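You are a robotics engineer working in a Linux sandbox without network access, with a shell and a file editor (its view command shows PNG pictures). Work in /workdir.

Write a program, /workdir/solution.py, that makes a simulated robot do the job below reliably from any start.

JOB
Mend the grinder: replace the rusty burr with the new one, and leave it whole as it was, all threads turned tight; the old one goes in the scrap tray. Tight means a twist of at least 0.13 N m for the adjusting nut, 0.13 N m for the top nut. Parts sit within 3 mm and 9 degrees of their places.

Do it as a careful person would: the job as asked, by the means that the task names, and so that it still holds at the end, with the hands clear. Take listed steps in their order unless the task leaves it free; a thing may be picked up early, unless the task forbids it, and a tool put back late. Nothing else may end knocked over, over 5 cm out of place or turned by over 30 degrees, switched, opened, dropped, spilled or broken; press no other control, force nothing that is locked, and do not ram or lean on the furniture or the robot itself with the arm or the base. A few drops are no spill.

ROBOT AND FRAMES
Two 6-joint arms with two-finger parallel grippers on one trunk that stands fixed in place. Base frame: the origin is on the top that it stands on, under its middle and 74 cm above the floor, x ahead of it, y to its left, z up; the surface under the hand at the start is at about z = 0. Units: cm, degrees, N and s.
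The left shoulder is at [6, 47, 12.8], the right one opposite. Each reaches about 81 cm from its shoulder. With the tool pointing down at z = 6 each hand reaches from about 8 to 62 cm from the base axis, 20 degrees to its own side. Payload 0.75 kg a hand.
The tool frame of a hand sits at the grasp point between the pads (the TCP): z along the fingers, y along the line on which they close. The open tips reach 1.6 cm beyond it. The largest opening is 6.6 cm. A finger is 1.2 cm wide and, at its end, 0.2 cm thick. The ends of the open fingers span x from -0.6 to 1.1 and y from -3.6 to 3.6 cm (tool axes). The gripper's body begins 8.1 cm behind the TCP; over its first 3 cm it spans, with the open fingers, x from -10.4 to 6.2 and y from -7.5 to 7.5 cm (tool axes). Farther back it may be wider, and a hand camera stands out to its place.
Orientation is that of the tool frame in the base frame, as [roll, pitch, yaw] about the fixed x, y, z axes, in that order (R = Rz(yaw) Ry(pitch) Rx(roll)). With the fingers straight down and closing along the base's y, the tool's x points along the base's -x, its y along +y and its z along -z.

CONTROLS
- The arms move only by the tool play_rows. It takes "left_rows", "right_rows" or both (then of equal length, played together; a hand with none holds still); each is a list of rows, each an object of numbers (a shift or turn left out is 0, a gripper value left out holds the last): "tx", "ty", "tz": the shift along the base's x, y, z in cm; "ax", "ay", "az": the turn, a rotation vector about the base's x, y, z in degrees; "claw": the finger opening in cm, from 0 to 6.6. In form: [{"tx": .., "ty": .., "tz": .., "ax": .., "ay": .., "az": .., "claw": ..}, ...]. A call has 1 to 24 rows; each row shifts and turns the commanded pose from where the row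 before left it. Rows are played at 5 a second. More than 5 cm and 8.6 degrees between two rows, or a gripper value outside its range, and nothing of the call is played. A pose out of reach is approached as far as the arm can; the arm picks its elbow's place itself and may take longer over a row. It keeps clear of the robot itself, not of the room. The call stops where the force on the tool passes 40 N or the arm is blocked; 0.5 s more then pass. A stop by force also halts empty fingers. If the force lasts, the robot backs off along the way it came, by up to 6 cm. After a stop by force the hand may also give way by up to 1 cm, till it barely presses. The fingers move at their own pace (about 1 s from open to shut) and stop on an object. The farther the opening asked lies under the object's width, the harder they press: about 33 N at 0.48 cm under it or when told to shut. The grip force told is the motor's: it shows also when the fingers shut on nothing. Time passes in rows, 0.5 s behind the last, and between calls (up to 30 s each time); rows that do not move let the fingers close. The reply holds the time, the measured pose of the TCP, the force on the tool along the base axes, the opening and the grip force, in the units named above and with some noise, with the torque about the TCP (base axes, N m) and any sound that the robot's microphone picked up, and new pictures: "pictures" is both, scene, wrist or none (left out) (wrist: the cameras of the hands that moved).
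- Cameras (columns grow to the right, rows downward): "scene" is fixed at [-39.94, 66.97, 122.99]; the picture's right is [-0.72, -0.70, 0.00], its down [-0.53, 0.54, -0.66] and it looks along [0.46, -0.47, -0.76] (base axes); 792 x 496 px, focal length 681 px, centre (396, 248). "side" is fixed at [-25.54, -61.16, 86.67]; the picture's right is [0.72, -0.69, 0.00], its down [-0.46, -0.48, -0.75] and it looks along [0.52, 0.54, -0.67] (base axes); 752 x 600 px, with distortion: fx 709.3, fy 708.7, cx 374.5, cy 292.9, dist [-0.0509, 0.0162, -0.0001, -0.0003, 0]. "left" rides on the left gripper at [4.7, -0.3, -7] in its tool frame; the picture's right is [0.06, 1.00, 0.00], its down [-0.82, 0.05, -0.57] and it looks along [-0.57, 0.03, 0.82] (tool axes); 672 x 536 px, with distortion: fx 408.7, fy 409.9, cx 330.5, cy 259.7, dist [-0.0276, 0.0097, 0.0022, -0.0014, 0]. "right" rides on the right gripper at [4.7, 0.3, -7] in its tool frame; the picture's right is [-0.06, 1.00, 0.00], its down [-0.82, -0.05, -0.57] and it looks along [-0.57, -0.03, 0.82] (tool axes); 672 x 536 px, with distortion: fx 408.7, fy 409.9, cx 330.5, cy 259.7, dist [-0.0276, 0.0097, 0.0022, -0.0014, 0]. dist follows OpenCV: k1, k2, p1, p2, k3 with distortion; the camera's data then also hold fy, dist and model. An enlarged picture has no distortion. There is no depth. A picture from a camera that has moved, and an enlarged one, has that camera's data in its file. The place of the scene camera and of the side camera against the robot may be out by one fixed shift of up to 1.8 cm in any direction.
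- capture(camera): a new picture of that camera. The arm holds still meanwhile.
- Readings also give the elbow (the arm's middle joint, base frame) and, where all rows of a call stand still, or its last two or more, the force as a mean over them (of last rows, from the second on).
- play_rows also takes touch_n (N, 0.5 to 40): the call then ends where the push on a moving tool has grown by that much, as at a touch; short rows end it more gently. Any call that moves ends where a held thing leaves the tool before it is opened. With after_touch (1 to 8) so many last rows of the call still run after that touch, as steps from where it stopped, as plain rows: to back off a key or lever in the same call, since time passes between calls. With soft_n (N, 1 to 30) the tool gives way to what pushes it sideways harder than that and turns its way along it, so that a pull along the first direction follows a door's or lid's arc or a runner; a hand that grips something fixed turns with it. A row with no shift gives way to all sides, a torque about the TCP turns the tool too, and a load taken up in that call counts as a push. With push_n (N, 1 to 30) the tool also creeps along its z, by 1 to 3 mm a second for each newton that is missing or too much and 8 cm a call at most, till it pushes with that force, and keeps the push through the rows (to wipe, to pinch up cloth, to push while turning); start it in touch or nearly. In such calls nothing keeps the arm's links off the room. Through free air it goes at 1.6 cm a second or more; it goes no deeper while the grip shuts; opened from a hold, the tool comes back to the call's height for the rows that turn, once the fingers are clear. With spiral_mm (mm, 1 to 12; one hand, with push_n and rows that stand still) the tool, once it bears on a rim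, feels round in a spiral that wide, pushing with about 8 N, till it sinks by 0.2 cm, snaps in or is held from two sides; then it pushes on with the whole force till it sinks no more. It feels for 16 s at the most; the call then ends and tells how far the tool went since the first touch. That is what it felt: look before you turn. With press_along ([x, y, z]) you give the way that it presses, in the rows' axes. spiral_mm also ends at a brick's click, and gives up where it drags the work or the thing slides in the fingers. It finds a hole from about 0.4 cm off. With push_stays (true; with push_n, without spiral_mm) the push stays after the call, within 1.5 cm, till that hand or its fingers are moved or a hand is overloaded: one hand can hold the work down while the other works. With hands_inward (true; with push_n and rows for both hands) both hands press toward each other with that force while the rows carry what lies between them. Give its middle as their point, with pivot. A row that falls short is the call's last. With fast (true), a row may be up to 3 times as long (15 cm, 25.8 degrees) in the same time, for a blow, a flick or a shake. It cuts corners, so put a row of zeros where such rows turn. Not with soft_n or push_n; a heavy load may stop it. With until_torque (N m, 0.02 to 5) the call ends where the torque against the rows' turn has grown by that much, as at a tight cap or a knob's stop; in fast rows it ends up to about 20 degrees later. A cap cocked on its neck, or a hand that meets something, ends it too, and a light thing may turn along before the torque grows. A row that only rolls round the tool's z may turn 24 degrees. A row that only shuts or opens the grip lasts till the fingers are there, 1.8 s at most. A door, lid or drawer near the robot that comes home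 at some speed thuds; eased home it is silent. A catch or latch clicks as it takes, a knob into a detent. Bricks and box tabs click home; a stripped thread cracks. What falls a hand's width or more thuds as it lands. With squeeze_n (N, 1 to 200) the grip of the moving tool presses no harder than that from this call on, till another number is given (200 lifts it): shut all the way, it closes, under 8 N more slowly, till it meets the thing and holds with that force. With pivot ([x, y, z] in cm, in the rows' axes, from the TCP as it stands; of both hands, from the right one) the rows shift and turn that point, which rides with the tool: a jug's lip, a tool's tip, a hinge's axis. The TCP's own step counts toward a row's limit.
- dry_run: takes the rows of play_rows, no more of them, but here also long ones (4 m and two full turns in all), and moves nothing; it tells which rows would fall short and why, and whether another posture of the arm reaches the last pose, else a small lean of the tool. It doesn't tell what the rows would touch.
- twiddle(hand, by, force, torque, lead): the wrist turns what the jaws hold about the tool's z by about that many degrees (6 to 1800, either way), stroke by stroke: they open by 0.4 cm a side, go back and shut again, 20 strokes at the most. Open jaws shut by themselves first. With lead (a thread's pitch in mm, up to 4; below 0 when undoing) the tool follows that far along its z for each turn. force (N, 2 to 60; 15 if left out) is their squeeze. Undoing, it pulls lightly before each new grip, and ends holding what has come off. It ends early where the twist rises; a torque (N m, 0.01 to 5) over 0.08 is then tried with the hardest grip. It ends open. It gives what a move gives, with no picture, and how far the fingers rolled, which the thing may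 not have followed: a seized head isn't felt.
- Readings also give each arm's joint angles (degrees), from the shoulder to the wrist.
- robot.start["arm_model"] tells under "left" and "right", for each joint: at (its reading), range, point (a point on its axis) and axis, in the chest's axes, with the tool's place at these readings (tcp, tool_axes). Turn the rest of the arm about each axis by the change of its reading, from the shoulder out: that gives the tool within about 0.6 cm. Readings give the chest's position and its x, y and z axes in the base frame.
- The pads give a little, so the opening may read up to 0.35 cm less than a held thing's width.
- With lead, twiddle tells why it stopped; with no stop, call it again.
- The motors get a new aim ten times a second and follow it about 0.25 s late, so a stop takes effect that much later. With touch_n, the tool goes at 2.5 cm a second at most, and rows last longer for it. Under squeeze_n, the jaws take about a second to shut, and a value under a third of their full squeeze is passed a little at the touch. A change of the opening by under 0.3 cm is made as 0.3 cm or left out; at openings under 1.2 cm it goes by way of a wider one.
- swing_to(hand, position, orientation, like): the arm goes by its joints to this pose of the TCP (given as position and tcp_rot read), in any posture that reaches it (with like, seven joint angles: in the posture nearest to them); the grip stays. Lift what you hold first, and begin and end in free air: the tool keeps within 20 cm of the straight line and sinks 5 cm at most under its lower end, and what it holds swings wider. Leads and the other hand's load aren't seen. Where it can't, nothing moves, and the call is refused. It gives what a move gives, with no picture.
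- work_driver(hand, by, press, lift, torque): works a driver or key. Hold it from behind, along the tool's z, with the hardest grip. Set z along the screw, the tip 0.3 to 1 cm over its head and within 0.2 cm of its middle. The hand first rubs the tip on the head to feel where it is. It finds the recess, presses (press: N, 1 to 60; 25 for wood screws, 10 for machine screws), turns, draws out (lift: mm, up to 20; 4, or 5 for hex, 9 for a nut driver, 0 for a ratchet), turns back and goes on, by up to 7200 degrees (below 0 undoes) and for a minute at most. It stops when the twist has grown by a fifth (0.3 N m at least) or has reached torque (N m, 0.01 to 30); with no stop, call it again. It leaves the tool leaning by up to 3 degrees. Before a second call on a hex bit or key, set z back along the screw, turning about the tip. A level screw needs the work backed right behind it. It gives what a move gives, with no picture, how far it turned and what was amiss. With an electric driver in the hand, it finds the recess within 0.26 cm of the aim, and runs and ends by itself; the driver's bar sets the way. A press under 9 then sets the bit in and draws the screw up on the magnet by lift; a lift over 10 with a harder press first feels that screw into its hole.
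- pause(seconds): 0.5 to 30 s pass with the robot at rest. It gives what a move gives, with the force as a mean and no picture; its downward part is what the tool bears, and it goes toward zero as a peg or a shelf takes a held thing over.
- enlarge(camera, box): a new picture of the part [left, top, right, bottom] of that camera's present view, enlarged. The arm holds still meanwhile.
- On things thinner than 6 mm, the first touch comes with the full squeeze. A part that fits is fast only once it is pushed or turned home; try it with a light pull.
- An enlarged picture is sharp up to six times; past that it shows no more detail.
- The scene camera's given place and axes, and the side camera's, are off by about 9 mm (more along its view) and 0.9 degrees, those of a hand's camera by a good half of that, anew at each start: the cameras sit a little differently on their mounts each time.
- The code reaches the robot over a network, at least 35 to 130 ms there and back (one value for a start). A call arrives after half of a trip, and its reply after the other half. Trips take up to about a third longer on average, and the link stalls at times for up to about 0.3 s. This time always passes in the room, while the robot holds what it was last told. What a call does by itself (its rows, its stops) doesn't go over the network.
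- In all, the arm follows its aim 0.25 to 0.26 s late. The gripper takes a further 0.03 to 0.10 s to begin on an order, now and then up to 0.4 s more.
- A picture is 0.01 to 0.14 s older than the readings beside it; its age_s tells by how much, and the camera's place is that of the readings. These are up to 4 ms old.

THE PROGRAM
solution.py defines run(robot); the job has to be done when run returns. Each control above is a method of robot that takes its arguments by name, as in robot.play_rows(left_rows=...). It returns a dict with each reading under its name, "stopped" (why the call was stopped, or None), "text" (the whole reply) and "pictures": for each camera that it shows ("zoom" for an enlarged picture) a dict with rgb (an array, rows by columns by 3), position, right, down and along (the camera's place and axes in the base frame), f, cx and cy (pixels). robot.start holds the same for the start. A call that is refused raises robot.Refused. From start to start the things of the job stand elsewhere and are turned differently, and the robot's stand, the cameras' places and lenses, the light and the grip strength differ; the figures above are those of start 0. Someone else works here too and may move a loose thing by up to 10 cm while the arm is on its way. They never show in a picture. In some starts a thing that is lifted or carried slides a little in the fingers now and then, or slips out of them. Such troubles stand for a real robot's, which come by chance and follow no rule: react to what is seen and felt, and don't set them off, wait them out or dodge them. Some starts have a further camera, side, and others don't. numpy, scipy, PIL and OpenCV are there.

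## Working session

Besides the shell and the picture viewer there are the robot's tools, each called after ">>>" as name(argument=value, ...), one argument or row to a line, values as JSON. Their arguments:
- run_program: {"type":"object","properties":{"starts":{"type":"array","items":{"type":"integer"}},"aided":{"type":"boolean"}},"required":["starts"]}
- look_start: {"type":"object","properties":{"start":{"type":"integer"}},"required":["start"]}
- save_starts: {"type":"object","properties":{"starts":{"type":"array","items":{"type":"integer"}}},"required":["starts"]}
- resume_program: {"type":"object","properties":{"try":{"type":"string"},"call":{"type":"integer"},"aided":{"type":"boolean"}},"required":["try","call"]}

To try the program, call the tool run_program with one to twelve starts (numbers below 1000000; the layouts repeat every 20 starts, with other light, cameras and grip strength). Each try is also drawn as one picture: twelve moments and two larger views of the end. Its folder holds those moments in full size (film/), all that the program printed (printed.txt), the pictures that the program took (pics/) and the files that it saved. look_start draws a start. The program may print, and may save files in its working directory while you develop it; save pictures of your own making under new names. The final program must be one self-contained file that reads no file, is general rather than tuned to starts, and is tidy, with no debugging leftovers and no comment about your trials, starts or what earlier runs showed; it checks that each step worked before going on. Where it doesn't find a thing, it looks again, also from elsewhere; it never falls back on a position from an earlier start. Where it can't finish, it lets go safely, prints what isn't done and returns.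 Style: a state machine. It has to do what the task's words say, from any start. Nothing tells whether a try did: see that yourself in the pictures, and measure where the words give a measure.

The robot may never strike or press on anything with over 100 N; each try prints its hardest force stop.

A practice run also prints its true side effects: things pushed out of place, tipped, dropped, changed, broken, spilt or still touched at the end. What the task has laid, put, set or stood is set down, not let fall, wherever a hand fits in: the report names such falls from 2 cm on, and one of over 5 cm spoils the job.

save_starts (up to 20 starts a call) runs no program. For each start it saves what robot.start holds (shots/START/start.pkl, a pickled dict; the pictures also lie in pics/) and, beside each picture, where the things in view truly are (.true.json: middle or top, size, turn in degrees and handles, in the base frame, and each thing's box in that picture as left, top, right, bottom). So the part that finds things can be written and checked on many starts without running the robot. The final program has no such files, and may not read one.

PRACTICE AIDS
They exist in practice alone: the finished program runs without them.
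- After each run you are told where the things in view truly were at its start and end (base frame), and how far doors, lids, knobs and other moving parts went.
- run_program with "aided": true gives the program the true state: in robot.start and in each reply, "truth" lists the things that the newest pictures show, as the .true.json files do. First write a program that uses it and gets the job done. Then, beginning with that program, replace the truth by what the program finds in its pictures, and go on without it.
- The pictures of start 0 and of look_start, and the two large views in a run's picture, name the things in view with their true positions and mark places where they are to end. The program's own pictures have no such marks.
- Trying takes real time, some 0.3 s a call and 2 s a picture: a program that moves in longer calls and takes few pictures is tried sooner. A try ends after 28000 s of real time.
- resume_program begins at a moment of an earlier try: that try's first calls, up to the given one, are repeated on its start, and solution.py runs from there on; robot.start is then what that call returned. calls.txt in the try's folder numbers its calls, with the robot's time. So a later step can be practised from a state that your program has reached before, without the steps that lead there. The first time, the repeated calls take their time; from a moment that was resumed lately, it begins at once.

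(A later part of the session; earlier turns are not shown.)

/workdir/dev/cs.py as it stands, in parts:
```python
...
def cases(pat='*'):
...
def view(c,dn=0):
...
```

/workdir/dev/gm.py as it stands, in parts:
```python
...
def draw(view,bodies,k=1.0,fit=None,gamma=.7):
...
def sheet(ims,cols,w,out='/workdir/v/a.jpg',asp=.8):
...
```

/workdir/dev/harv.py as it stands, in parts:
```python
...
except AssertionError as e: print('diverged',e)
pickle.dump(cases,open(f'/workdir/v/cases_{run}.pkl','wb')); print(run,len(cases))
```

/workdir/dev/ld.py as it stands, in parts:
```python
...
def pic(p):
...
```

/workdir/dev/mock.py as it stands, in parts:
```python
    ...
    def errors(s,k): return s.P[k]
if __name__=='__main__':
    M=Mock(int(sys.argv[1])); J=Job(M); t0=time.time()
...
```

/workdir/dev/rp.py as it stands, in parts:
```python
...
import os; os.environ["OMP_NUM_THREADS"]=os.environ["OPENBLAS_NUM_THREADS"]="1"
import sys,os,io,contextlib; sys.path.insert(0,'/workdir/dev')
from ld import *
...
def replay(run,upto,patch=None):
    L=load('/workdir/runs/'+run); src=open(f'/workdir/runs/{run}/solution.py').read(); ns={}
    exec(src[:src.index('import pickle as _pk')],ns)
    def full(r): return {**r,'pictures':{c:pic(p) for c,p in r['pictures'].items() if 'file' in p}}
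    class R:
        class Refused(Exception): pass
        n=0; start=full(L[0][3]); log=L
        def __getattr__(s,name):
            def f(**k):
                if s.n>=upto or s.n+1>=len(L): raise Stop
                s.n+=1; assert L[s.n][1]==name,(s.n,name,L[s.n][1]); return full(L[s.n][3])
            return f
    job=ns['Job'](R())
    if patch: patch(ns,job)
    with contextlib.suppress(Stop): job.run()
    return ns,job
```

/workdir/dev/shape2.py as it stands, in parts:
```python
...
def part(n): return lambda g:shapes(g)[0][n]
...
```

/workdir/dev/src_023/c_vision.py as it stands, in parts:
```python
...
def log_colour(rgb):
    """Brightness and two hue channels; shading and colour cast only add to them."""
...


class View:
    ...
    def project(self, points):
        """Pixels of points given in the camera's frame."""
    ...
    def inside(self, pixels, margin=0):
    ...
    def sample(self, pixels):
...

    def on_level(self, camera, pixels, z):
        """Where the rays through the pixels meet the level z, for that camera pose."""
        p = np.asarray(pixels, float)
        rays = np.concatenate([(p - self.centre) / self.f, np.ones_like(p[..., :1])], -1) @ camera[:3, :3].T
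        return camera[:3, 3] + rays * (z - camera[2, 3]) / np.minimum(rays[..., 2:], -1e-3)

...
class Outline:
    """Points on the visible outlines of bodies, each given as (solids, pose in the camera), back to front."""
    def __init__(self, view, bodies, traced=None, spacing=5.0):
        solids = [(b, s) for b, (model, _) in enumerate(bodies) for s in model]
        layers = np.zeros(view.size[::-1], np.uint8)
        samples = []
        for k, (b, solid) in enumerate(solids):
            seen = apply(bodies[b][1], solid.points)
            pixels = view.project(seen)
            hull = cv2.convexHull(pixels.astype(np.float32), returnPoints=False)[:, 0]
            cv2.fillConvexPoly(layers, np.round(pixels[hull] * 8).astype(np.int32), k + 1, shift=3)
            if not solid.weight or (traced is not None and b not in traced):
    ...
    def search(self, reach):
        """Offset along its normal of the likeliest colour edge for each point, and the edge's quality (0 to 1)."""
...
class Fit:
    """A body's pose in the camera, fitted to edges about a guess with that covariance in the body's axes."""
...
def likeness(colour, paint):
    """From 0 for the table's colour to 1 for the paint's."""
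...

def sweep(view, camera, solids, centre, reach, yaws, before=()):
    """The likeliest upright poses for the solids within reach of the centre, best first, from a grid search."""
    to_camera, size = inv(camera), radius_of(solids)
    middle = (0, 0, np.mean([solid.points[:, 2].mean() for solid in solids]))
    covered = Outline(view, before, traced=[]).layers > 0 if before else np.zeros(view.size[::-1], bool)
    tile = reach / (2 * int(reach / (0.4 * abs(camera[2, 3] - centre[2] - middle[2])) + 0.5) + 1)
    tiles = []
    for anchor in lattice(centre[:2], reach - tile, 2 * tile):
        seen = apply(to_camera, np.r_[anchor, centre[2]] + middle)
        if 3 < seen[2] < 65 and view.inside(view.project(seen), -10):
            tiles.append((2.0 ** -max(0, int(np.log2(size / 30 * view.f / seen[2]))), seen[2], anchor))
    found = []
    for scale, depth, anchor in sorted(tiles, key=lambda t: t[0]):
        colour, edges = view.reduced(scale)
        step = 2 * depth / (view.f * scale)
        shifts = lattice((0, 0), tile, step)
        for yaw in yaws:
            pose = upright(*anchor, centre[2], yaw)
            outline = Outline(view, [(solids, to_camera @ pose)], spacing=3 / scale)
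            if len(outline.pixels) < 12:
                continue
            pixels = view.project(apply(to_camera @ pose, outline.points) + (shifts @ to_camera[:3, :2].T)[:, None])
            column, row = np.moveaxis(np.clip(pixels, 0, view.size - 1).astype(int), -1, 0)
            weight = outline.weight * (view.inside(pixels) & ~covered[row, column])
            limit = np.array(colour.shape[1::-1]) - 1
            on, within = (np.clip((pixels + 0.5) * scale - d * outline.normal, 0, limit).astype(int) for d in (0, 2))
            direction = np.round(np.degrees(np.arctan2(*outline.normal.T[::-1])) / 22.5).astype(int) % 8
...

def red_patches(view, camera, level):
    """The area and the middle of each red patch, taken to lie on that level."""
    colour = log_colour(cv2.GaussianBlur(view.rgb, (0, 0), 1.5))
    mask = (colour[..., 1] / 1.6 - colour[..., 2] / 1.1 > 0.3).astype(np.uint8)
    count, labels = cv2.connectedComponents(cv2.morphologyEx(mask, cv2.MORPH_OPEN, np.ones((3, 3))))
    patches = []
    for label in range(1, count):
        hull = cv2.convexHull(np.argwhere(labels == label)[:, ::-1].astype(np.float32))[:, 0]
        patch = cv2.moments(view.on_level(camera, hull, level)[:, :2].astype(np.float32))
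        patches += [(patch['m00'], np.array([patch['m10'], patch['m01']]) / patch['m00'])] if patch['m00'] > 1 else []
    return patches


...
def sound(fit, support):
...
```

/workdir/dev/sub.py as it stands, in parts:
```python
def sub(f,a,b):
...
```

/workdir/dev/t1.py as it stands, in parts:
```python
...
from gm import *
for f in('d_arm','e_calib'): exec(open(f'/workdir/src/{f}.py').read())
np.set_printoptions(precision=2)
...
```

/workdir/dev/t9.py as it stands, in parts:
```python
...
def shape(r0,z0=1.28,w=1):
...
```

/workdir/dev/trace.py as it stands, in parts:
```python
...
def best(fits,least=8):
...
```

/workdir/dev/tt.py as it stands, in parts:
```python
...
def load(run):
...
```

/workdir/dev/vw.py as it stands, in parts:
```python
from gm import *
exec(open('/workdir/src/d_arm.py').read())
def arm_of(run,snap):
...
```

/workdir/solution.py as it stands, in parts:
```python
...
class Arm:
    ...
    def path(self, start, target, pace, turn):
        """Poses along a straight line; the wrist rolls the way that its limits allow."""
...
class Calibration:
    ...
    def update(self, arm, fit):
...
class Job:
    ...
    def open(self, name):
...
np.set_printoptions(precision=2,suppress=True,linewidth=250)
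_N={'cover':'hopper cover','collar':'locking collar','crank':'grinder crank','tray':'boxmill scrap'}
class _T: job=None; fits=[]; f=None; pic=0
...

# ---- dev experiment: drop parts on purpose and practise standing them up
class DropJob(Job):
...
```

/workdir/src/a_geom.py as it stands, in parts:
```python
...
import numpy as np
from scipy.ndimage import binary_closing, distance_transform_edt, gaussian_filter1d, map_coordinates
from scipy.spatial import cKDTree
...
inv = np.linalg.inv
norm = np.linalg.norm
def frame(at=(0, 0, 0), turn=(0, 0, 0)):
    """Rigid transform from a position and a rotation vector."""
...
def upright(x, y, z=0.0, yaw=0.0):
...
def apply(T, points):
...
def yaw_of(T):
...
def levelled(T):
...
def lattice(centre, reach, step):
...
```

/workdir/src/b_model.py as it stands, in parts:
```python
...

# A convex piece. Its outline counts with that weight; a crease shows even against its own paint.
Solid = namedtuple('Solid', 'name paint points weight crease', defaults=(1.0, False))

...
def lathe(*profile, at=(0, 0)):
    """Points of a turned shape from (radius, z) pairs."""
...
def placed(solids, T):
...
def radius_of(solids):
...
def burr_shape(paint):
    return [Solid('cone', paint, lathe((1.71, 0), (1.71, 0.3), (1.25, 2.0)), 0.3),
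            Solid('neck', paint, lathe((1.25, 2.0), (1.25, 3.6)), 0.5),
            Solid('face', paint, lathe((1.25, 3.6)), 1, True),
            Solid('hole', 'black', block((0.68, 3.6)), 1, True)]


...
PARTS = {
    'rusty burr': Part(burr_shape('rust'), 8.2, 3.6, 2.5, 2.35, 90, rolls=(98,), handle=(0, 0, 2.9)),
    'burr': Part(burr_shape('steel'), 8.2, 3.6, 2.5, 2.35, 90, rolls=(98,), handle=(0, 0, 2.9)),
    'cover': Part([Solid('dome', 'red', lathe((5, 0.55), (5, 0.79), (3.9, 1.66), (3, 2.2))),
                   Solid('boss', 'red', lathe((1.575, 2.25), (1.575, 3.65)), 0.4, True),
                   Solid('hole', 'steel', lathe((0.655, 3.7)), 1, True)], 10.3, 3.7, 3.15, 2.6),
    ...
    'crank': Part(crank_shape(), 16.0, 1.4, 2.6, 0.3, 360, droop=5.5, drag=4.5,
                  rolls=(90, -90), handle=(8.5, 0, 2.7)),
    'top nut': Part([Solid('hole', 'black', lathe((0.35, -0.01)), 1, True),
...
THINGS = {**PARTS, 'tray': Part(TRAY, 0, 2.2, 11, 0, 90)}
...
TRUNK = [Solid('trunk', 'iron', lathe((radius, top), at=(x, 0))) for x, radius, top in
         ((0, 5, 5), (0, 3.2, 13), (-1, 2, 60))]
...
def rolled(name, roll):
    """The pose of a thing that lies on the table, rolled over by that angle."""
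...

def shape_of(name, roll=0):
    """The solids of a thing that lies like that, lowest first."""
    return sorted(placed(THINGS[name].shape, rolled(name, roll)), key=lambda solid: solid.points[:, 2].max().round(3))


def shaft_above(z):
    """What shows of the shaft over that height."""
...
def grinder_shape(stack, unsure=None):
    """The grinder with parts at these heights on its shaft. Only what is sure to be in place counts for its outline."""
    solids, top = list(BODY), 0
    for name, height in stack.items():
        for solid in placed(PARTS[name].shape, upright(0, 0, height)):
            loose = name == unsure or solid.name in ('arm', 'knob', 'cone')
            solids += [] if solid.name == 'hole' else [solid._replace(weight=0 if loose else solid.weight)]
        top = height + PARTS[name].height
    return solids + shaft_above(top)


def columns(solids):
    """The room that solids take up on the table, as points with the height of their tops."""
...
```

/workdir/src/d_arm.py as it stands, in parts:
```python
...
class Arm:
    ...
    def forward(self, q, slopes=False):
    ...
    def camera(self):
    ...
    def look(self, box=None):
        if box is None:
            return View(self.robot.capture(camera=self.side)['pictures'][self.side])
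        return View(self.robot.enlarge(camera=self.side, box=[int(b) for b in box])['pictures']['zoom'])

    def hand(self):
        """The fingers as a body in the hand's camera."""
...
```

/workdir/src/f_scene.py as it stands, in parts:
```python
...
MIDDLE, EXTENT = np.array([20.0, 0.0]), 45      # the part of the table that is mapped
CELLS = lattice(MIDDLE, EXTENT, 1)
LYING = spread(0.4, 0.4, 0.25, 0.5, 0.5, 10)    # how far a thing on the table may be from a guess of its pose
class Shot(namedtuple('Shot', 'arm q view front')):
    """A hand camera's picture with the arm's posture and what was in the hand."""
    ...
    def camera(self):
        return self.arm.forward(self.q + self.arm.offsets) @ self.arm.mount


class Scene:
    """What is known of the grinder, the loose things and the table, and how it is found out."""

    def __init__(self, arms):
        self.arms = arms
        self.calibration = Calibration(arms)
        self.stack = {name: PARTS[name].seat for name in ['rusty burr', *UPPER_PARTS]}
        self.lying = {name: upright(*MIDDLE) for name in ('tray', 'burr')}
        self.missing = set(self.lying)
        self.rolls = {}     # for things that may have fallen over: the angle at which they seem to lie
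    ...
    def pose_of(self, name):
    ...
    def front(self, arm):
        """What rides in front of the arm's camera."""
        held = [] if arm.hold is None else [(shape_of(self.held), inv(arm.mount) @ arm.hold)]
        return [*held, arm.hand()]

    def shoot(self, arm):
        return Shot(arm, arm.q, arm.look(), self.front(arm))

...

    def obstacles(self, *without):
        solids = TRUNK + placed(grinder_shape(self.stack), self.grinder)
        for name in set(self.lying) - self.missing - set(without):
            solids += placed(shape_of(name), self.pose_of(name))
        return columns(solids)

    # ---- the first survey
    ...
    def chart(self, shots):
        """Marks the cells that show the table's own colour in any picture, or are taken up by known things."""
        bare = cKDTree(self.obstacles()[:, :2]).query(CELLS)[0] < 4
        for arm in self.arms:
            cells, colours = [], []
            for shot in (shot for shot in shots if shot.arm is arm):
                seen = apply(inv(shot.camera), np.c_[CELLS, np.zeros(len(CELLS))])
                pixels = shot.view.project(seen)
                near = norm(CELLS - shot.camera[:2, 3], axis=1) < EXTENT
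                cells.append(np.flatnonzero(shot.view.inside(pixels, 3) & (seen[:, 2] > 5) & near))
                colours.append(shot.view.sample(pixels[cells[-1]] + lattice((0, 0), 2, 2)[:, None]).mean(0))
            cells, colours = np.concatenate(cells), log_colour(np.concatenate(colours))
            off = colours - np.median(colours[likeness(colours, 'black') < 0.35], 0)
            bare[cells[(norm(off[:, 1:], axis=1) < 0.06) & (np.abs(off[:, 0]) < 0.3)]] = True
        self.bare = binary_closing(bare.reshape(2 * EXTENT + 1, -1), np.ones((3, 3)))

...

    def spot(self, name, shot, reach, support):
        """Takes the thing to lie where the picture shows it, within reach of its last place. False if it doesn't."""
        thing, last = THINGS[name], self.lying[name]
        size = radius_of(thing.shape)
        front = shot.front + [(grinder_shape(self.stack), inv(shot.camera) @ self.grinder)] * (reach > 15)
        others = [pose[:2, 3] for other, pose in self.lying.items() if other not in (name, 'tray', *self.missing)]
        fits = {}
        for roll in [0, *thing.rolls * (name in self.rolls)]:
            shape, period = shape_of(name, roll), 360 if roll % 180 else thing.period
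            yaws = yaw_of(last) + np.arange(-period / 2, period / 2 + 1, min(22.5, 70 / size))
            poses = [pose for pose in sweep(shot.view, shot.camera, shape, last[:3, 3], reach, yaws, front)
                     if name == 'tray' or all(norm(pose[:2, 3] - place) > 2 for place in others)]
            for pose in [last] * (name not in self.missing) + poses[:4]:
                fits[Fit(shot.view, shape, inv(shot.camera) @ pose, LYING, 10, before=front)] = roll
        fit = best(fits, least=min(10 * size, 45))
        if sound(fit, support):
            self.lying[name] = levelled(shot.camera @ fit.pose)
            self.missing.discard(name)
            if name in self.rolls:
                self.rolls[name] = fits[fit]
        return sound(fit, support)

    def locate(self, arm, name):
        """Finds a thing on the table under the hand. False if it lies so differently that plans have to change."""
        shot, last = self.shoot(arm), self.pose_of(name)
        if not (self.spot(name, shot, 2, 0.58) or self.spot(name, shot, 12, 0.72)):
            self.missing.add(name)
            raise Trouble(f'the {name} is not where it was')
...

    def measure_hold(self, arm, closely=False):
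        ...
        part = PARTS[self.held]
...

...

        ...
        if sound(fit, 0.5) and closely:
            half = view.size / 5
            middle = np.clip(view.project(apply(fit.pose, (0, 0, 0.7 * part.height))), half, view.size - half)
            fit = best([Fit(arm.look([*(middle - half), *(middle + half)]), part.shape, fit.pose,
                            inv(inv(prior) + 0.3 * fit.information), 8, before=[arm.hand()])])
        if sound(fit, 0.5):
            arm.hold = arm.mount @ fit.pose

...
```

View /workdir/v/a.jpg

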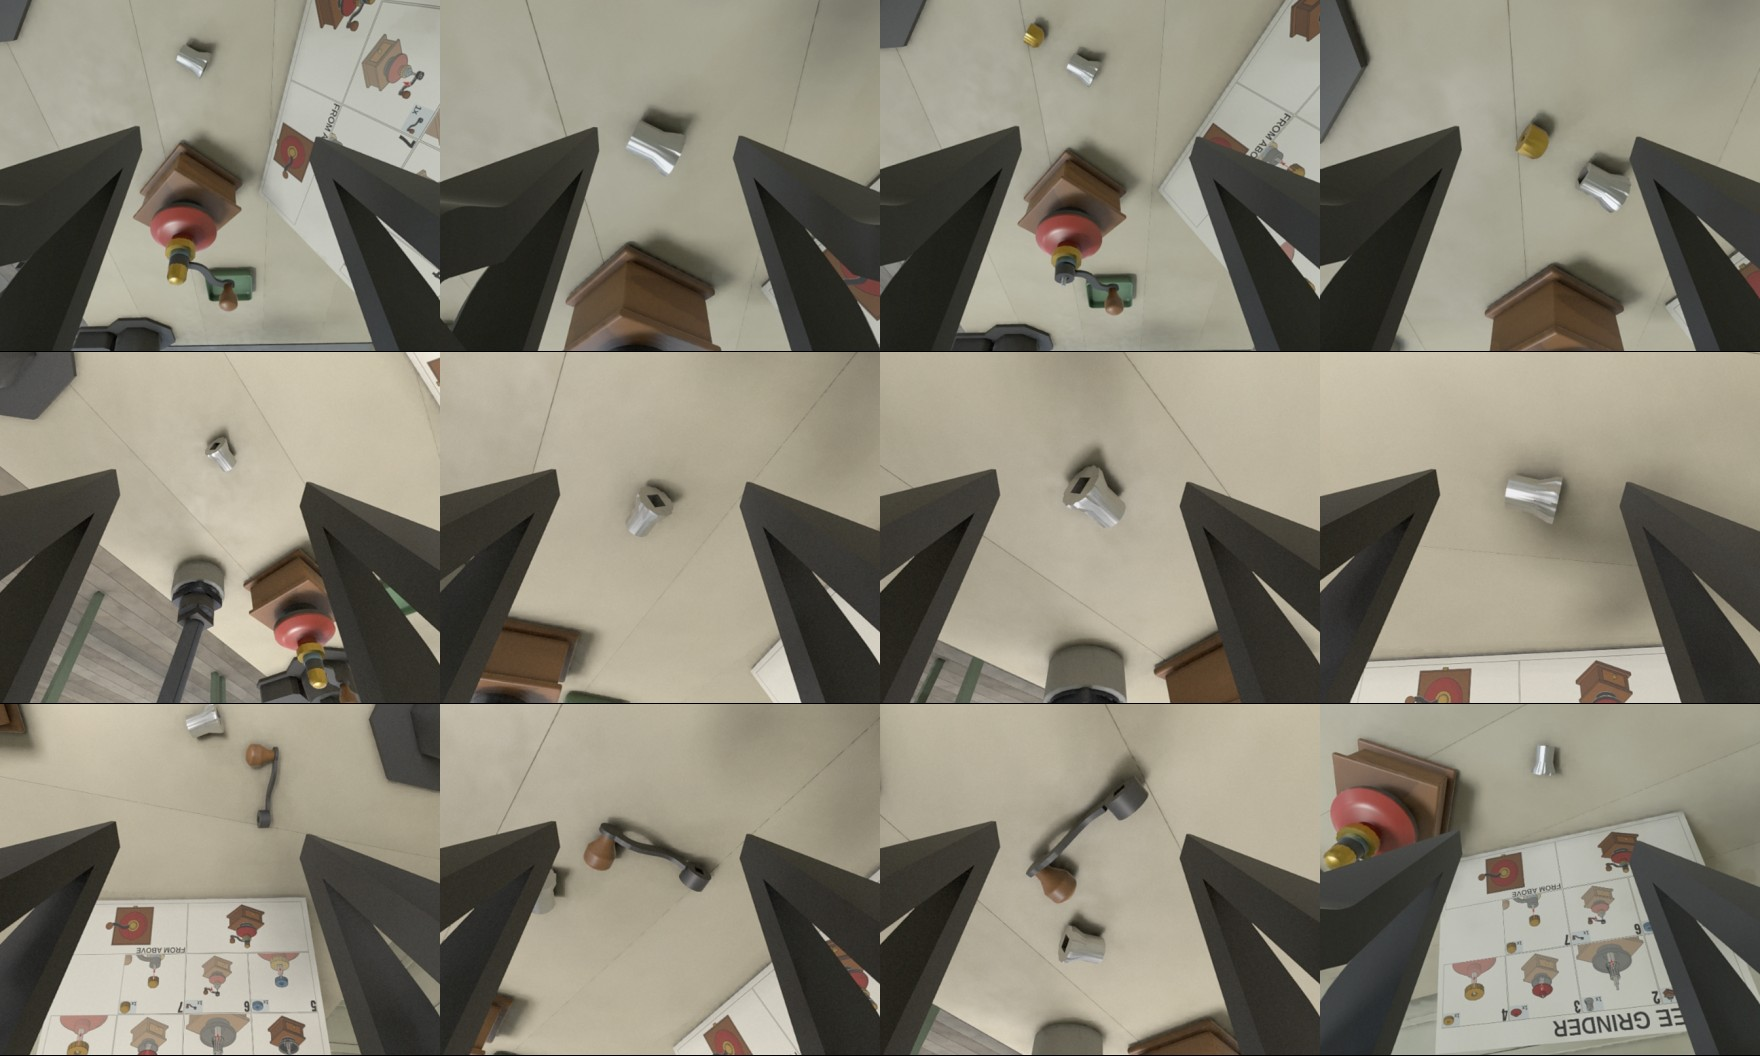

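```bash
cd /workdir && cat > dev/harv2.py <<'P'
# harvest spot cases of an e_drop run
import sys,pickle; sys.path.insert(0,'/workdir/dev')
from rp import *
run=sys.argv[1]; cases=[]
L=load('/workdir/runs/'+run); src=open(f'/workdir/runs/{run}/solution.py').read(); ns={}
exec(src[:src.index('import pickle as _pk')],ns)
N={'cover':'hopper cover','collar':'locking collar','crank':'grinder crank','tray':'boxmill scrap'}
ns.update(_log=lambda *a:None,_truth=lambda n:'',_N=N)
exec(src[src.index('# ---- dev experiment'):],ns)
def full(r): return {**r,'pictures':{c:pic(p) for c,p in r['pictures'].items() if 'file' in p}}
class R:
    class Refused(Exception): pass
    n=0; start=full(L[0][3])
    log=property(lambda s:L[:s.n+1])
    def __getattr__(s,name):
        def f(**k):
            if s.n+1>=len(L): raise Stop
            s.n+=1; assert L[s.n][1]==name,(s.n,name,L[s.n][1]); return full(L[s.n][3])
        return f
rob=R(); job=ns['DropJob'](rob); S=ns['Scene']; f=S.spot
def spot(s,name,shot,reach,sup):
    T={t['name']:t for t in L[rob.n][3].get('truth') or []}
    c=dict(kind='spot',run=run,n=rob.n,name=name,camera=shot.camera,front=[([tuple(x) for x in a],b) for a,b in shot.front],last=s.lying[name],reach=reach,truth=T.get(N.get(name,name)),side=shot.arm.side,grinder=s.grinder,stack=dict(s.stack),bare=s.bare,lying=dict(s.lying),missing=set(s.missing),rolls=dict(s.rolls))
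    c['ok']=f(s,name,shot,reach,sup); c['pose']=s.lying[name]; c['roll']=s.rolls.get(name); cases.append(c); return c['ok']
S.spot=spot
try: job.run()
except (Stop,AssertionError,KeyError) as e: print('end',repr(e))
pickle.dump(cases,open(f'/workdir/v/cases_{run}.pkl','wb')); print(run,len(cases))
P
(for s in 101 108; do python dev/harv2.py 024_start$s | tail -2; done) > v/h1.txt 2>&1 &
(for s in 113 104 107 109; do python dev/harv2.py 024_start$s | tail -2; done) > v/h2.txt 2>&1 &
sleep 570; cat v/h1.txt v/h2.txt
```

```text
(no output)
```

```bash
cd /workdir; cat v/h1.txt v/h2.txt; ps aux | grep harv2 | head; ls -la v/cases_024* 2>/dev/null
```

```text
The grinder is whole with its new burr, both nuts are tight, and the rusty burr is in the tray.
024_start101 33
The grinder is whole with its new burr, both nuts are tight, and the rusty burr is in the tray.
024_start108 43
The grinder is whole with its new burr, both nuts are tight, and the rusty burr is in the tray.
024_start113 26
end KeyError('top nut')
024_start104 24
end KeyError('burr')
024_start107 12
end KeyError('burr')
024_start109 12
agent     7893  0.0  0.0   4320  2620 ?        S    05:33   0:00 grep harv2
-rw-r--r-- 1 agent agent 48558 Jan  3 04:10 v/cases_024_start101.pkl
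-rw-r--r-- 1 agent agent 33614 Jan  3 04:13 v/cases_024_start104.pkl
-rw-r--r-- 1 agent agent 22673 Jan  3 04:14 v/cases_024_start107.pkl
-rw-r--r-- 1 agent agent 65081 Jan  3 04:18 v/cases_024_start108.pkl
-rw-r--r-- 1 agent agent 21542 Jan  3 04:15 v/cases_024_start109.pkl
-rw-r--r-- 1 agent agent 38856 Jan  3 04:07 v/cases_024_start113.pkl
```

```bash
cd /workdir && cp -r src dev/src_024 && cat dev/sub.py && python - <<'P'
import sys; sys.path.insert(0,'dev')
from sub import sub
sub('b_model.py',"""    return [Solid('cone', paint, lathe((1.71, 0), (1.71, 0.3), (1.25, 2.0)), 0.3),""",
"""    return [Solid('foot', paint, lathe((1.71, 0)), 0.3, True),
            Solid('cone', paint, lathe((1.71, 0), (1.71, 0.3), (1.25, 2.0)), 0.3),""")
sub('b_model.py',"rolls=(90, -90), handle","rolls=(86, -86), handle")
sub('b_model.py','''def shape_of(name, roll=0):
    """The solids of a thing that lies like that, lowest first."""
    return sorted(placed(THINGS[name].shape, rolled(name, roll)), key=lambda solid: solid.points[:, 2].max().round(3))


''','')
sub('b_model.py',"solid.name in ('arm', 'knob', 'cone')","solid.name in ('arm', 'knob', 'foot', 'cone')")
sub('b_model.py',"# A convex piece. Its outline counts with that weight; a crease shows even against its own paint.",
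"# A convex piece. Its outline counts with that weight; a crease shows even against its own paint.\n# A shape is a list of them from the bottom up.")
sub('c_vision.py',"solids = [(b, s) for b, (model, _) in enumerate(bodies) for s in model]",
"solids = [(b, solid) for b, (shape, pose) in enumerate(bodies)\n                  for solid in (shape if pose[:3, 2] @ pose[:3, 3] < 0 else shape[::-1])]")
sub('c_vision.py','''def sweep(view, camera, solids, centre, reach, yaws, before=()):
    """The likeliest upright poses for the solids within reach of the centre, best first, from a grid search."""
    to_camera, size = inv(camera), radius_of(solids)
    middle = (0, 0, np.mean([solid.points[:, 2].mean() for solid in solids]))
    covered = Outline(view, before, traced=[]).layers > 0 if before else np.zeros(view.size[::-1], bool)
''','''def sweep(view, camera, solids, centre, reach, yaws, before, stance=np.eye(4)):
    """The likeliest poses for solids in that stance within reach of the centre, best first, from a grid search."""
    to_camera, size = inv(camera), radius_of(solids)
    middle = (0, 0, np.mean([solid.points[:, 2].mean() for solid in placed(solids, stance)]))
    covered = Outline(view, before, traced=[]).layers > 0
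''')
sub('c_vision.py',"pose = upright(*anchor, centre[2], yaw)\n","pose = upright(*anchor, centre[2], yaw) @ stance\n")
sub('c_vision.py','''def red_patches(''','''def table_coloured(colours):
    """Which of these colours are like the greater part of them."""
    off = colours - np.median(colours[likeness(colours, 'black') < 0.35], 0)
    return (norm(off[:, 1:], axis=1) < 0.06) & (np.abs(off[:, 0]) < 0.3)


def red_patches(''')
sub('c_vision.py','''    def on_level(self''','''    def box_round(self, point, half):
        """A box of the picture's shape, half as high as that, round a point given in the camera's frame."""
        half = self.size * min(half / self.size[1], 0.5)
        middle = np.clip(self.project(point), half, self.size - half)
        return [int(edge) for edge in (*(middle - half), *(middle + half))]

    def on_level(self''')
sub('d_arm.py',"box=[int(b) for b in box]","box=box")
sub('f_scene.py','''        return self.arm.forward(self.q + self.arm.offsets) @ self.arm.mount
''','''        return self.arm.forward(self.q + self.arm.offsets) @ self.arm.mount

    def table(self, bodies):
        """The cells that the picture shows beside these bodies, and their colours."""
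        seen = apply(inv(self.camera), np.c_[CELLS, np.zeros(len(CELLS))])
        pixels = self.view.project(seen)
        near = norm(CELLS - self.camera[:2, 3], axis=1) < EXTENT
        cells = np.flatnonzero(self.view.inside(pixels, 3) & (seen[:, 2] > 5) & near)
        covered = cv2.dilate(Outline(self.view, bodies, traced=[]).layers, np.ones((13, 13)))
        cells = cells[covered[tuple(pixels[cells, ::-1].astype(int).T)] == 0]
        return cells, log_colour(self.view.sample(pixels[cells] + lattice((0, 0), 2, 2)[:, None]).mean(0))
''')
sub('f_scene.py','''            cells, colours = [], []
            for shot in (shot for shot in shots if shot.arm is arm):
                seen = apply(inv(shot.camera), np.c_[CELLS, np.zeros(len(CELLS))])
                pixels = shot.view.project(seen)
                near = norm(CELLS - shot.camera[:2, 3], axis=1) < EXTENT
                cells.append(np.flatnonzero(shot.view.inside(pixels, 3) & (seen[:, 2] > 5) & near))
                colours.append(shot.view.sample(pixels[cells[-1]] + lattice((0, 0), 2, 2)[:, None]).mean(0))
            cells, colours = np.concatenate(cells), log_colour(np.concatenate(colours))
            off = colours - np.median(colours[likeness(colours, 'black') < 0.35], 0)
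            bare[cells[(norm(off[:, 1:], axis=1) < 0.06) & (np.abs(off[:, 0]) < 0.3)]] = True
''','''            cells, colours = map(np.concatenate, zip(*[shot.table(shot.front) for shot in shots if shot.arm is arm]))
            bare[cells[table_coloured(colours)]] = True
''')
sub('f_scene.py',"[(shape_of(self.held), inv(arm.mount) @ arm.hold)]","[(PARTS[self.held].shape, inv(arm.mount) @ arm.hold)]")
sub('f_scene.py','''    def shoot(self, arm):
        return Shot(arm, arm.q, arm.look(), self.front(arm))''','''    def shoot(self, arm, box=None):
        return Shot(arm, arm.q, arm.look(box), self.front(arm))''')
sub('f_scene.py','''    def obstacles(self, *without):
        solids = TRUNK + placed(grinder_shape(self.stack), self.grinder)
        for name in set(self.lying) - self.missing - set(without):
            solids += placed(shape_of(name), self.pose_of(name))
        return columns(solids)
''','''    def bodies(self, *without):
        """The shapes and poses of all whose place is known."""
        names = sorted(set(self.lying) - self.missing - set(without))
        return [(THINGS[name].shape, self.pose_of(name)) for name in names] + [(grinder_shape(self.stack), self.grinder)]

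    def obstacles(self, *without):
        return columns(TRUNK + [solid for shape, pose in self.bodies(*without) for solid in placed(shape, pose)])
''')
s=open('src/f_scene.py').read()
a=s.index('    def spot(self'); b=s.index('    def locate(self')
s=s[:a]+'''    def spot(self, name, shot, reach, support, around=None):
        """Takes the thing to lie where the picture shows it, within reach of its last place. False if it doesn't."""
        thing, last = THINGS[name], self.lying[name]
        size, centre = radius_of(thing.shape), last[:3, 3] if around is None else around
        front = shot.front + [(grinder_shape(self.stack), inv(shot.camera) @ self.grinder)] * (name in self.missing)
        others = [pose[:2, 3] for other, pose in self.lying.items() if other not in (name, 'tray', *self.missing)]
        fits = {}
        for roll in [0, *thing.rolls * (name in self.rolls)]:
            stance, period = rolled(name, roll), 360 if roll % 180 else thing.period
            axes = np.kron(np.eye(2), stance[:3, :3])
            yaws = yaw_of(last) + np.arange(-period / 2, period / 2 + 1, min(22.5, 70 / size))
            poses = [pose for pose in sweep(shot.view, shot.camera, thing.shape, centre, reach, yaws, front, stance)
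                     if name == 'tray' or all(norm(pose[:2, 3] - place) > 2 for place in others)]
            for pose in [last @ stance] * (name not in self.missing) + poses[:4]:
                fit = Fit(shot.view, thing.shape, inv(shot.camera) @ pose, axes.T @ LYING @ axes, 10, before=front)
                fits[fit] = roll
        fit = best(fits, least=min(10 * size, 45))
        if sound(fit, support):
            self.lying[name] = levelled(shot.camera @ fit.pose @ inv(rolled(name, fits[fit])))
            self.missing.discard(name)
            if name in self.rolls:
                self.rolls[name] = fits[fit]
        return sound(fit, support)

    def blots(self, shot):
        """The places that used to be bare table, and now show something unknown."""
        cells, colours = shot.table([(shape, inv(shot.camera) @ pose) for shape, pose in self.bodies()] + shot.front)
        odd = np.isin(np.arange(len(CELLS)), cells[~table_coloured(colours)])
        odd = odd.reshape(self.bare.shape) & binary_erosion(self.bare)
        _, _, sizes, middles = cv2.connectedComponentsWithStats(odd.astype(np.uint8))
        return list(middles[1:][sizes[1:, cv2.CC_STAT_AREA] > 2] + MIDDLE - EXTENT)

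    def seek(self, arm, name):
        """Looks for a missing thing all over the picture; for one that has strayed, closely at every blot."""
        shot, reach = self.shoot(arm), radius_of(THINGS[name].shape) + 1.5
        if name not in self.rolls:
            return self.spot(name, shot, EXTENT - 9, 0.88)
        for place in sorted(self.blots(shot), key=lambda place: norm(place - self.lying[name][:2, 3]))[:8]:
            seen = apply(inv(shot.camera), (*place, 0))
            close = self.shoot(arm, shot.view.box_round(seen, (reach + 2) * shot.view.f / seen[2]))
            if self.spot(name, close, reach, 0.7, (*place, 0)):
                return True
        return False

'''+s[b:]
s=s.replace('''            half = view.size / 5
            middle = np.clip(view.project(apply(fit.pose, (0, 0, 0.7 * part.height))), half, view.size - half)
            fit = best([Fit(arm.look([*(middle - half), *(middle + half)]), part.shape, fit.pose,
                            inv(inv(prior) + 0.3 * fit.information), 8, before=[arm.hand()])])
''','''            view = arm.look(view.box_round(apply(fit.pose, (0, 0, 0.7 * part.height)), view.size[1] / 5))
            prior = inv(inv(prior) + 0.3 * fit.information)
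            fit = best([Fit(view, part.shape, fit.pose, prior, 8, before=[arm.hand()])])
''')
open('src/f_scene.py','w').write(s)
sub('a_geom.py',"from scipy.ndimage import binary_closing, distance_transform_edt,","from scipy.ndimage import binary_closing, binary_erosion, distance_transform_edt,")
P
grep -n "shape_of" src/*.py dev/trace.py dev/mock.py; cat dev/trace.py
```

```text
def sub(f,a,b):
    f='/workdir/src/'+f if '/' not in f else f
    s=open(f).read(); assert s.count(a)==1,(f,a,s.count(a)); open(f,'w').write(s.replace(a,b))
dev/mock.py:79:            if s.held and s.held[0] is a: gap=min(gap,cKDTree(s.leafpts).query(np.concatenate([x.points for x in placed(shape_of(s.held[1]),s.P[s.held[1]])]))[0].min())
# ---- dev tracing (not part of the final program)
import sys as _sys
np.set_printoptions(precision=2,suppress=True,linewidth=250)
_N={'cover':'hopper cover','collar':'locking collar','crank':'grinder crank','tray':'boxmill scrap'}
class _T: job=None; fits=[]; f=None; pic=0
def _truth(name):
    for _,_,_,r in _T.job.robot.log[::-1]:
        if r.get('truth'):
            for t in r['truth']:
                if t['name']==_N.get(name,name): return 'T[%s z%s y%s t%s]'%(t.get('centre',t.get('top'))[:2],t.get('foot_top_z',[0])[0],t['yaw'],t.get('tilt'))
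            return 'T[unseen]'
    return ''
def _log(*a):
    print('%4d %4.0f'%(_T.job.robot.n,_T.job.arm.reply['time']),*a,file=_T.f,flush=True)
_best=best
def best(fits,least=8):
    f=_best(fits,least); _T.fits.append(f); return f
def _sup(k): return ' '.join('%.2f/%d'%(f.support,len(f.hit)) if f else '-' for f in _T.fits[k:])
def _wrap(cls,name,before,after):
    f=getattr(cls,name)
    def g(self,*a,**k):
        del _T.fits[:-40]; mark=object(); n0=_T.job.robot.n; b=before(self,*a,**k); keep=_T.fits; _T.fits=[]; r='RAISED'
        try: r=f(self,*a,**k); return r
        finally: _log(after(self,r,b,n0,*a,**k),_sup(0)); _T.fits=keep
    setattr(cls,name,g)
_no=lambda *a,**k:None
def _pz(T): return '%s y%.0f t%.1f'%(T[:3,3],yaw_of(T),tilt_of(T))
def _forces(arm,n0,key='_wrist_force',i=2,fmt='%.0f'): return ' '.join(fmt%r[arm.side+key][i] for n,_,_,r in _T.job.robot.log[n0+1:] if arm.side+key in r)
for _n in 'survey search inspect unscrew lift_off fit_on screw_on park scrap pick_up recover take_stock give_up'.split():
    def _b(s,n=_n): _log('==',n,s.scene.held or (s.due if n=='pick_up' else s.scene.top)); return s.scene.held
    _wrap(Job,_n,_b,lambda s,r,b,n0,n=_n:'-- %s %s %s grinder %s %s'%(n,s.arm.side,repr(_sys.exc_info()[1]) if r=='RAISED' else '',s.scene.calibration.state[24:],_truth('grinder')))
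_wrap(Arm,'creep',_no,lambda s,r,b,n0,t,*a,**k:'  creep %s to %.2f miss %s Fz %s Fxy %s'%(r,apply(s.pose,s.point)[2],s.miss(t),_forces(s,n0),s.force[:2]))
_wrap(Arm,'settle',_no,lambda s,r,b,n0,t,*a,**k:'  settle n%d miss %s'%(_T.job.robot.n-n0,s.miss(t)))
_wrap(Arm,'allows',_no,lambda s,r,b,n0,t:'  allows %s %s'%(r,t[:3,3]))
_wrap(Job,'close',_no,lambda s,r,b,n0,name:'  close w%.2f g%.0f F%s roll %.0f'%(s.arm.opening,s.arm.reply[s.arm.side+'_grip_force'],s.arm.force,s.arm.roll))
_wrap(Job,'tighten',_no,lambda s,r,b,n0,idle:'  tighten %s idle %.2f Mz %s'%(r,idle,_forces(s.arm,n0,'_moment',2,'%.2f')))
_wrap(Scene,'sight',lambda s,a,**k:inv(a.camera)@s.on_shaft(17),lambda s,r,b,n0,a,**k:'  sight d%s'%twist_of(inv(b)@inv(a.camera)@s.on_shaft(17)))
_wrap(Scene,'calibrate',_no,lambda s,r,b,n0,a,first:'  cal %s %s %s'%(a.side,a.offsets,s.calibration.state[24:]))
_wrap(Scene,'fit_mount',_no,lambda s,r,b,n0,a,sh:'  mount')
_wrap(Scene,'gauge',_no,lambda s,r,b,n0,a:'  gauge %s %s %.2f %s'%(s.top,r,s.stack[s.top],_truth(s.top)))
_wrap(Scene,'rise',_no,lambda s,r,b,n0,a,m:'  rise %s %s %s'%(r if r=='RAISED' else round(r,2),_truth('grinder'),_truth(s.held)))
_wrap(Scene,'spot',lambda s,n,*a:s.lying[n],lambda s,r,b,n0,n,sh,reach,sup:'  spot %s r%d %s roll %s %s d%s %s'%(n,reach,r,s.rolls.get(n),_pz(s.lying[n]),twist_of(inv(b)@s.lying[n])[[0,1,2,5]],_truth(n)))
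_wrap(Scene,'measure_hold',lambda s,a,**k:a.hold,lambda s,r,b,n0,a,**k:'  hold%s d%s on %s %s'%('!'*len(k),twist_of(inv(b)@a.hold),_pz(inv(s.grinder)@a.pose@a.hold),_truth(s.held)))
def run(robot):
    _T.f=open('log.txt','w'); _T.job=Job(Rec(robot)); _T.job.run()
```

```bash
cd /workdir && sed -i "s/shape_of(s.held\[1\])/PARTS[s.held[1]].shape/" dev/mock.py && sed -i "s/lambda s,r,b,n0,n,sh,reach,sup:'  spot/lambda s,r,b,n0,n,sh,reach,sup,*a:'  spot/" dev/trace.py && cat > dev/t12.py <<'P'
from cs import *
import time
for f in ('d_arm','e_calib','f_scene'): exec(open(f'/workdir/src/{f}.py').read())
class Sh(Shot):
    camera=property(lambda s:s.arm)
class Sc(Scene):
    grinder=None
    def __init__(s,c): s.grinder=c['grinder']; s.stack=c['stack']; s.lying=dict(c['lying']); s.missing=set(c['missing']); s.rolls=dict(c['rolls']); s.bare=c['bare']
def shot(c):
    front=c['front']
    return Sh(c['camera'],None,view(c),front)
if __name__=='__main__':
    ims=[]
    for c in cases('024*'):
        if c['reach']<20 or c['name'] not in c['rolls']: continue
        sc=Sc(c); sh=shot(c); t=c['truth']
        b=sc.blots(sh)
        d=min([norm(x-t['centre'][:2]) for x in b],default=99) if t else None
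        print(c['run'][-3:],c['n'],c['name'],'z%.0f'%c['camera'][2,3],len(b),d and round(d,1),t and t['tilt'])
        im=draw(sh.view,None)
        for x in b: cv2.circle(im,tuple(sh.view.project(apply(inv(sh.camera),(*x,0))).astype(int).tolist()),25,(255,0,255),2)
        if c['camera'][2,3]>30 and (len(b)>2 or (d or 0)>3): ims.append(im)
    for r in ('101','113','108'):
        c=[c for c in cases('024_start'+r) if c['bare'] is not None][0]; ims.append(np.repeat(c['bare'].T[::-1,::-1,None].astype(np.uint8)*255,3,2))
    sheet(ims[-12:],4,400)
P
cd dev && python t12.py | paste - - - | column -t
```

```text
bash: column: command not found
```

View /workdir/v/a.jpg

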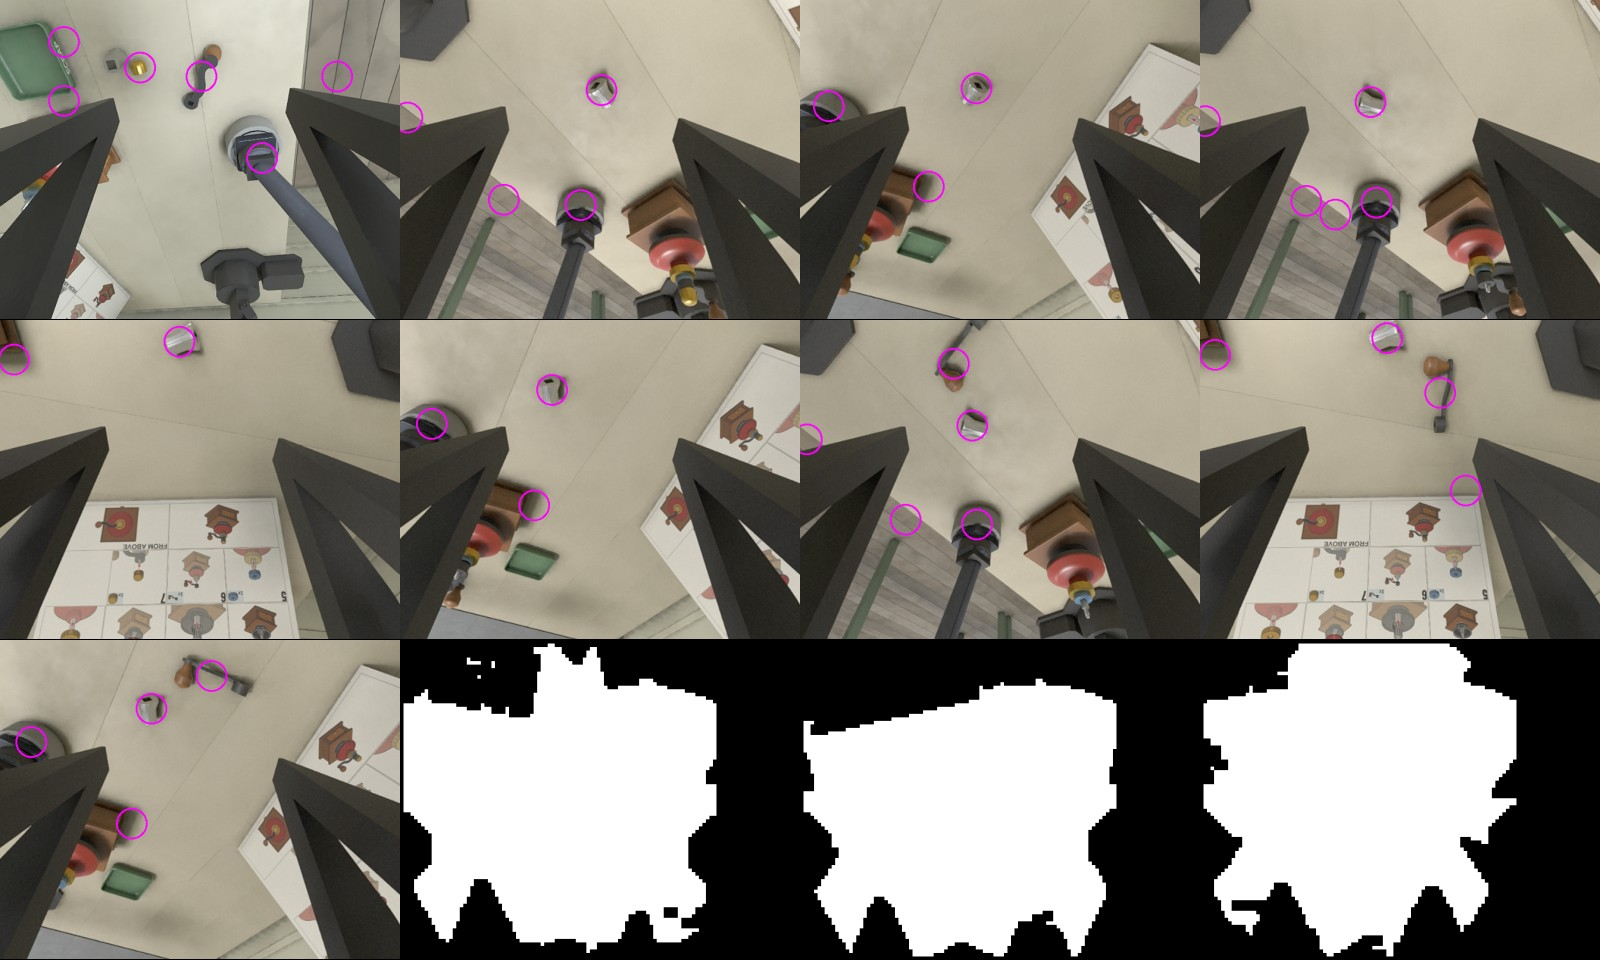

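```bash
cd /workdir && python - <<'P'
import sys; sys.path.insert(0,'dev')
from sub import sub
sub('f_scene.py',"""        odd = np.isin(np.arange(len(CELLS)), cells[~table_coloured(colours)])
""","""        odd = np.isin(np.arange(len(CELLS)), cells[~table_coloured(colours)]) & (norm(CELLS, axis=1) > 8)
""")
P
cat > dev/t13.py <<'P'
from t12 import *
import t12
rec=[]
def best2(fits,least=8):
    rec[:]=[(f,r) for f,r in fits.items() if len(f.hit)>=least]; return best(fits,least)
ims=[]
for c in cases('024*'):
    t=c['truth']
    if not t or t['tilt']<45 or c['name'] not in c['rolls'] or c['camera'][2,3]>30 or (c['reach']<20 and c['n'] not in(413,421)): continue
    sc=Sc(c); sh=shot(c); sc.missing.add(c['name'])
    b=[x for x in sc.blots(sh) if norm(x-t['centre'][:2])<5]
    if not b: print(c['run'],c['n'],'no blot'); continue
    Scene.spot.__globals__['best']=best2; t0=time.time()
    ok=sc.spot(c['name'],sh,radius_of(THINGS[c['name']].shape)+1.5,.7,(*b[0],0))
    per={}
    for f,r in rec: per[r]=max(per.get(r,0),round(f.support,2))
    f=max(rec,key=lambda x:x[0].support)[0]; P=sh.camera@f.pose
    print(c['run'][-3:],c['n'],c['name'],ok,per,len(f.hit),'yaw %.0f true %.0f'%(yaw_of(P),t['yaw']),'%.1fs'%(time.time()-t0))
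    u=(sh.view.project(apply(f.pose,(4*(c['name']=='crank'),0,1)))*3).astype(int); h=330 if c['name']=='crank' else 170
    ims.append(draw(sh.view,None,3,f)[max(0,u[1]-h):u[1]+h,max(0,u[0]-h):u[0]+h])
sheet(ims,5,330,asp=1)
P
cd dev && python t13.py
```

```text
Traceback (most recent call last):
  File "/workdir/dev/t13.py", line 9, in <module>
    if not t or t['tilt']<45 or c['name'] not in c['rolls'] or c['camera'][2,3]>30 or (c['reach']<20 and c['n'] not in(413,421)): continue
                ~^^^^^^^^
KeyError: 'tilt'
```

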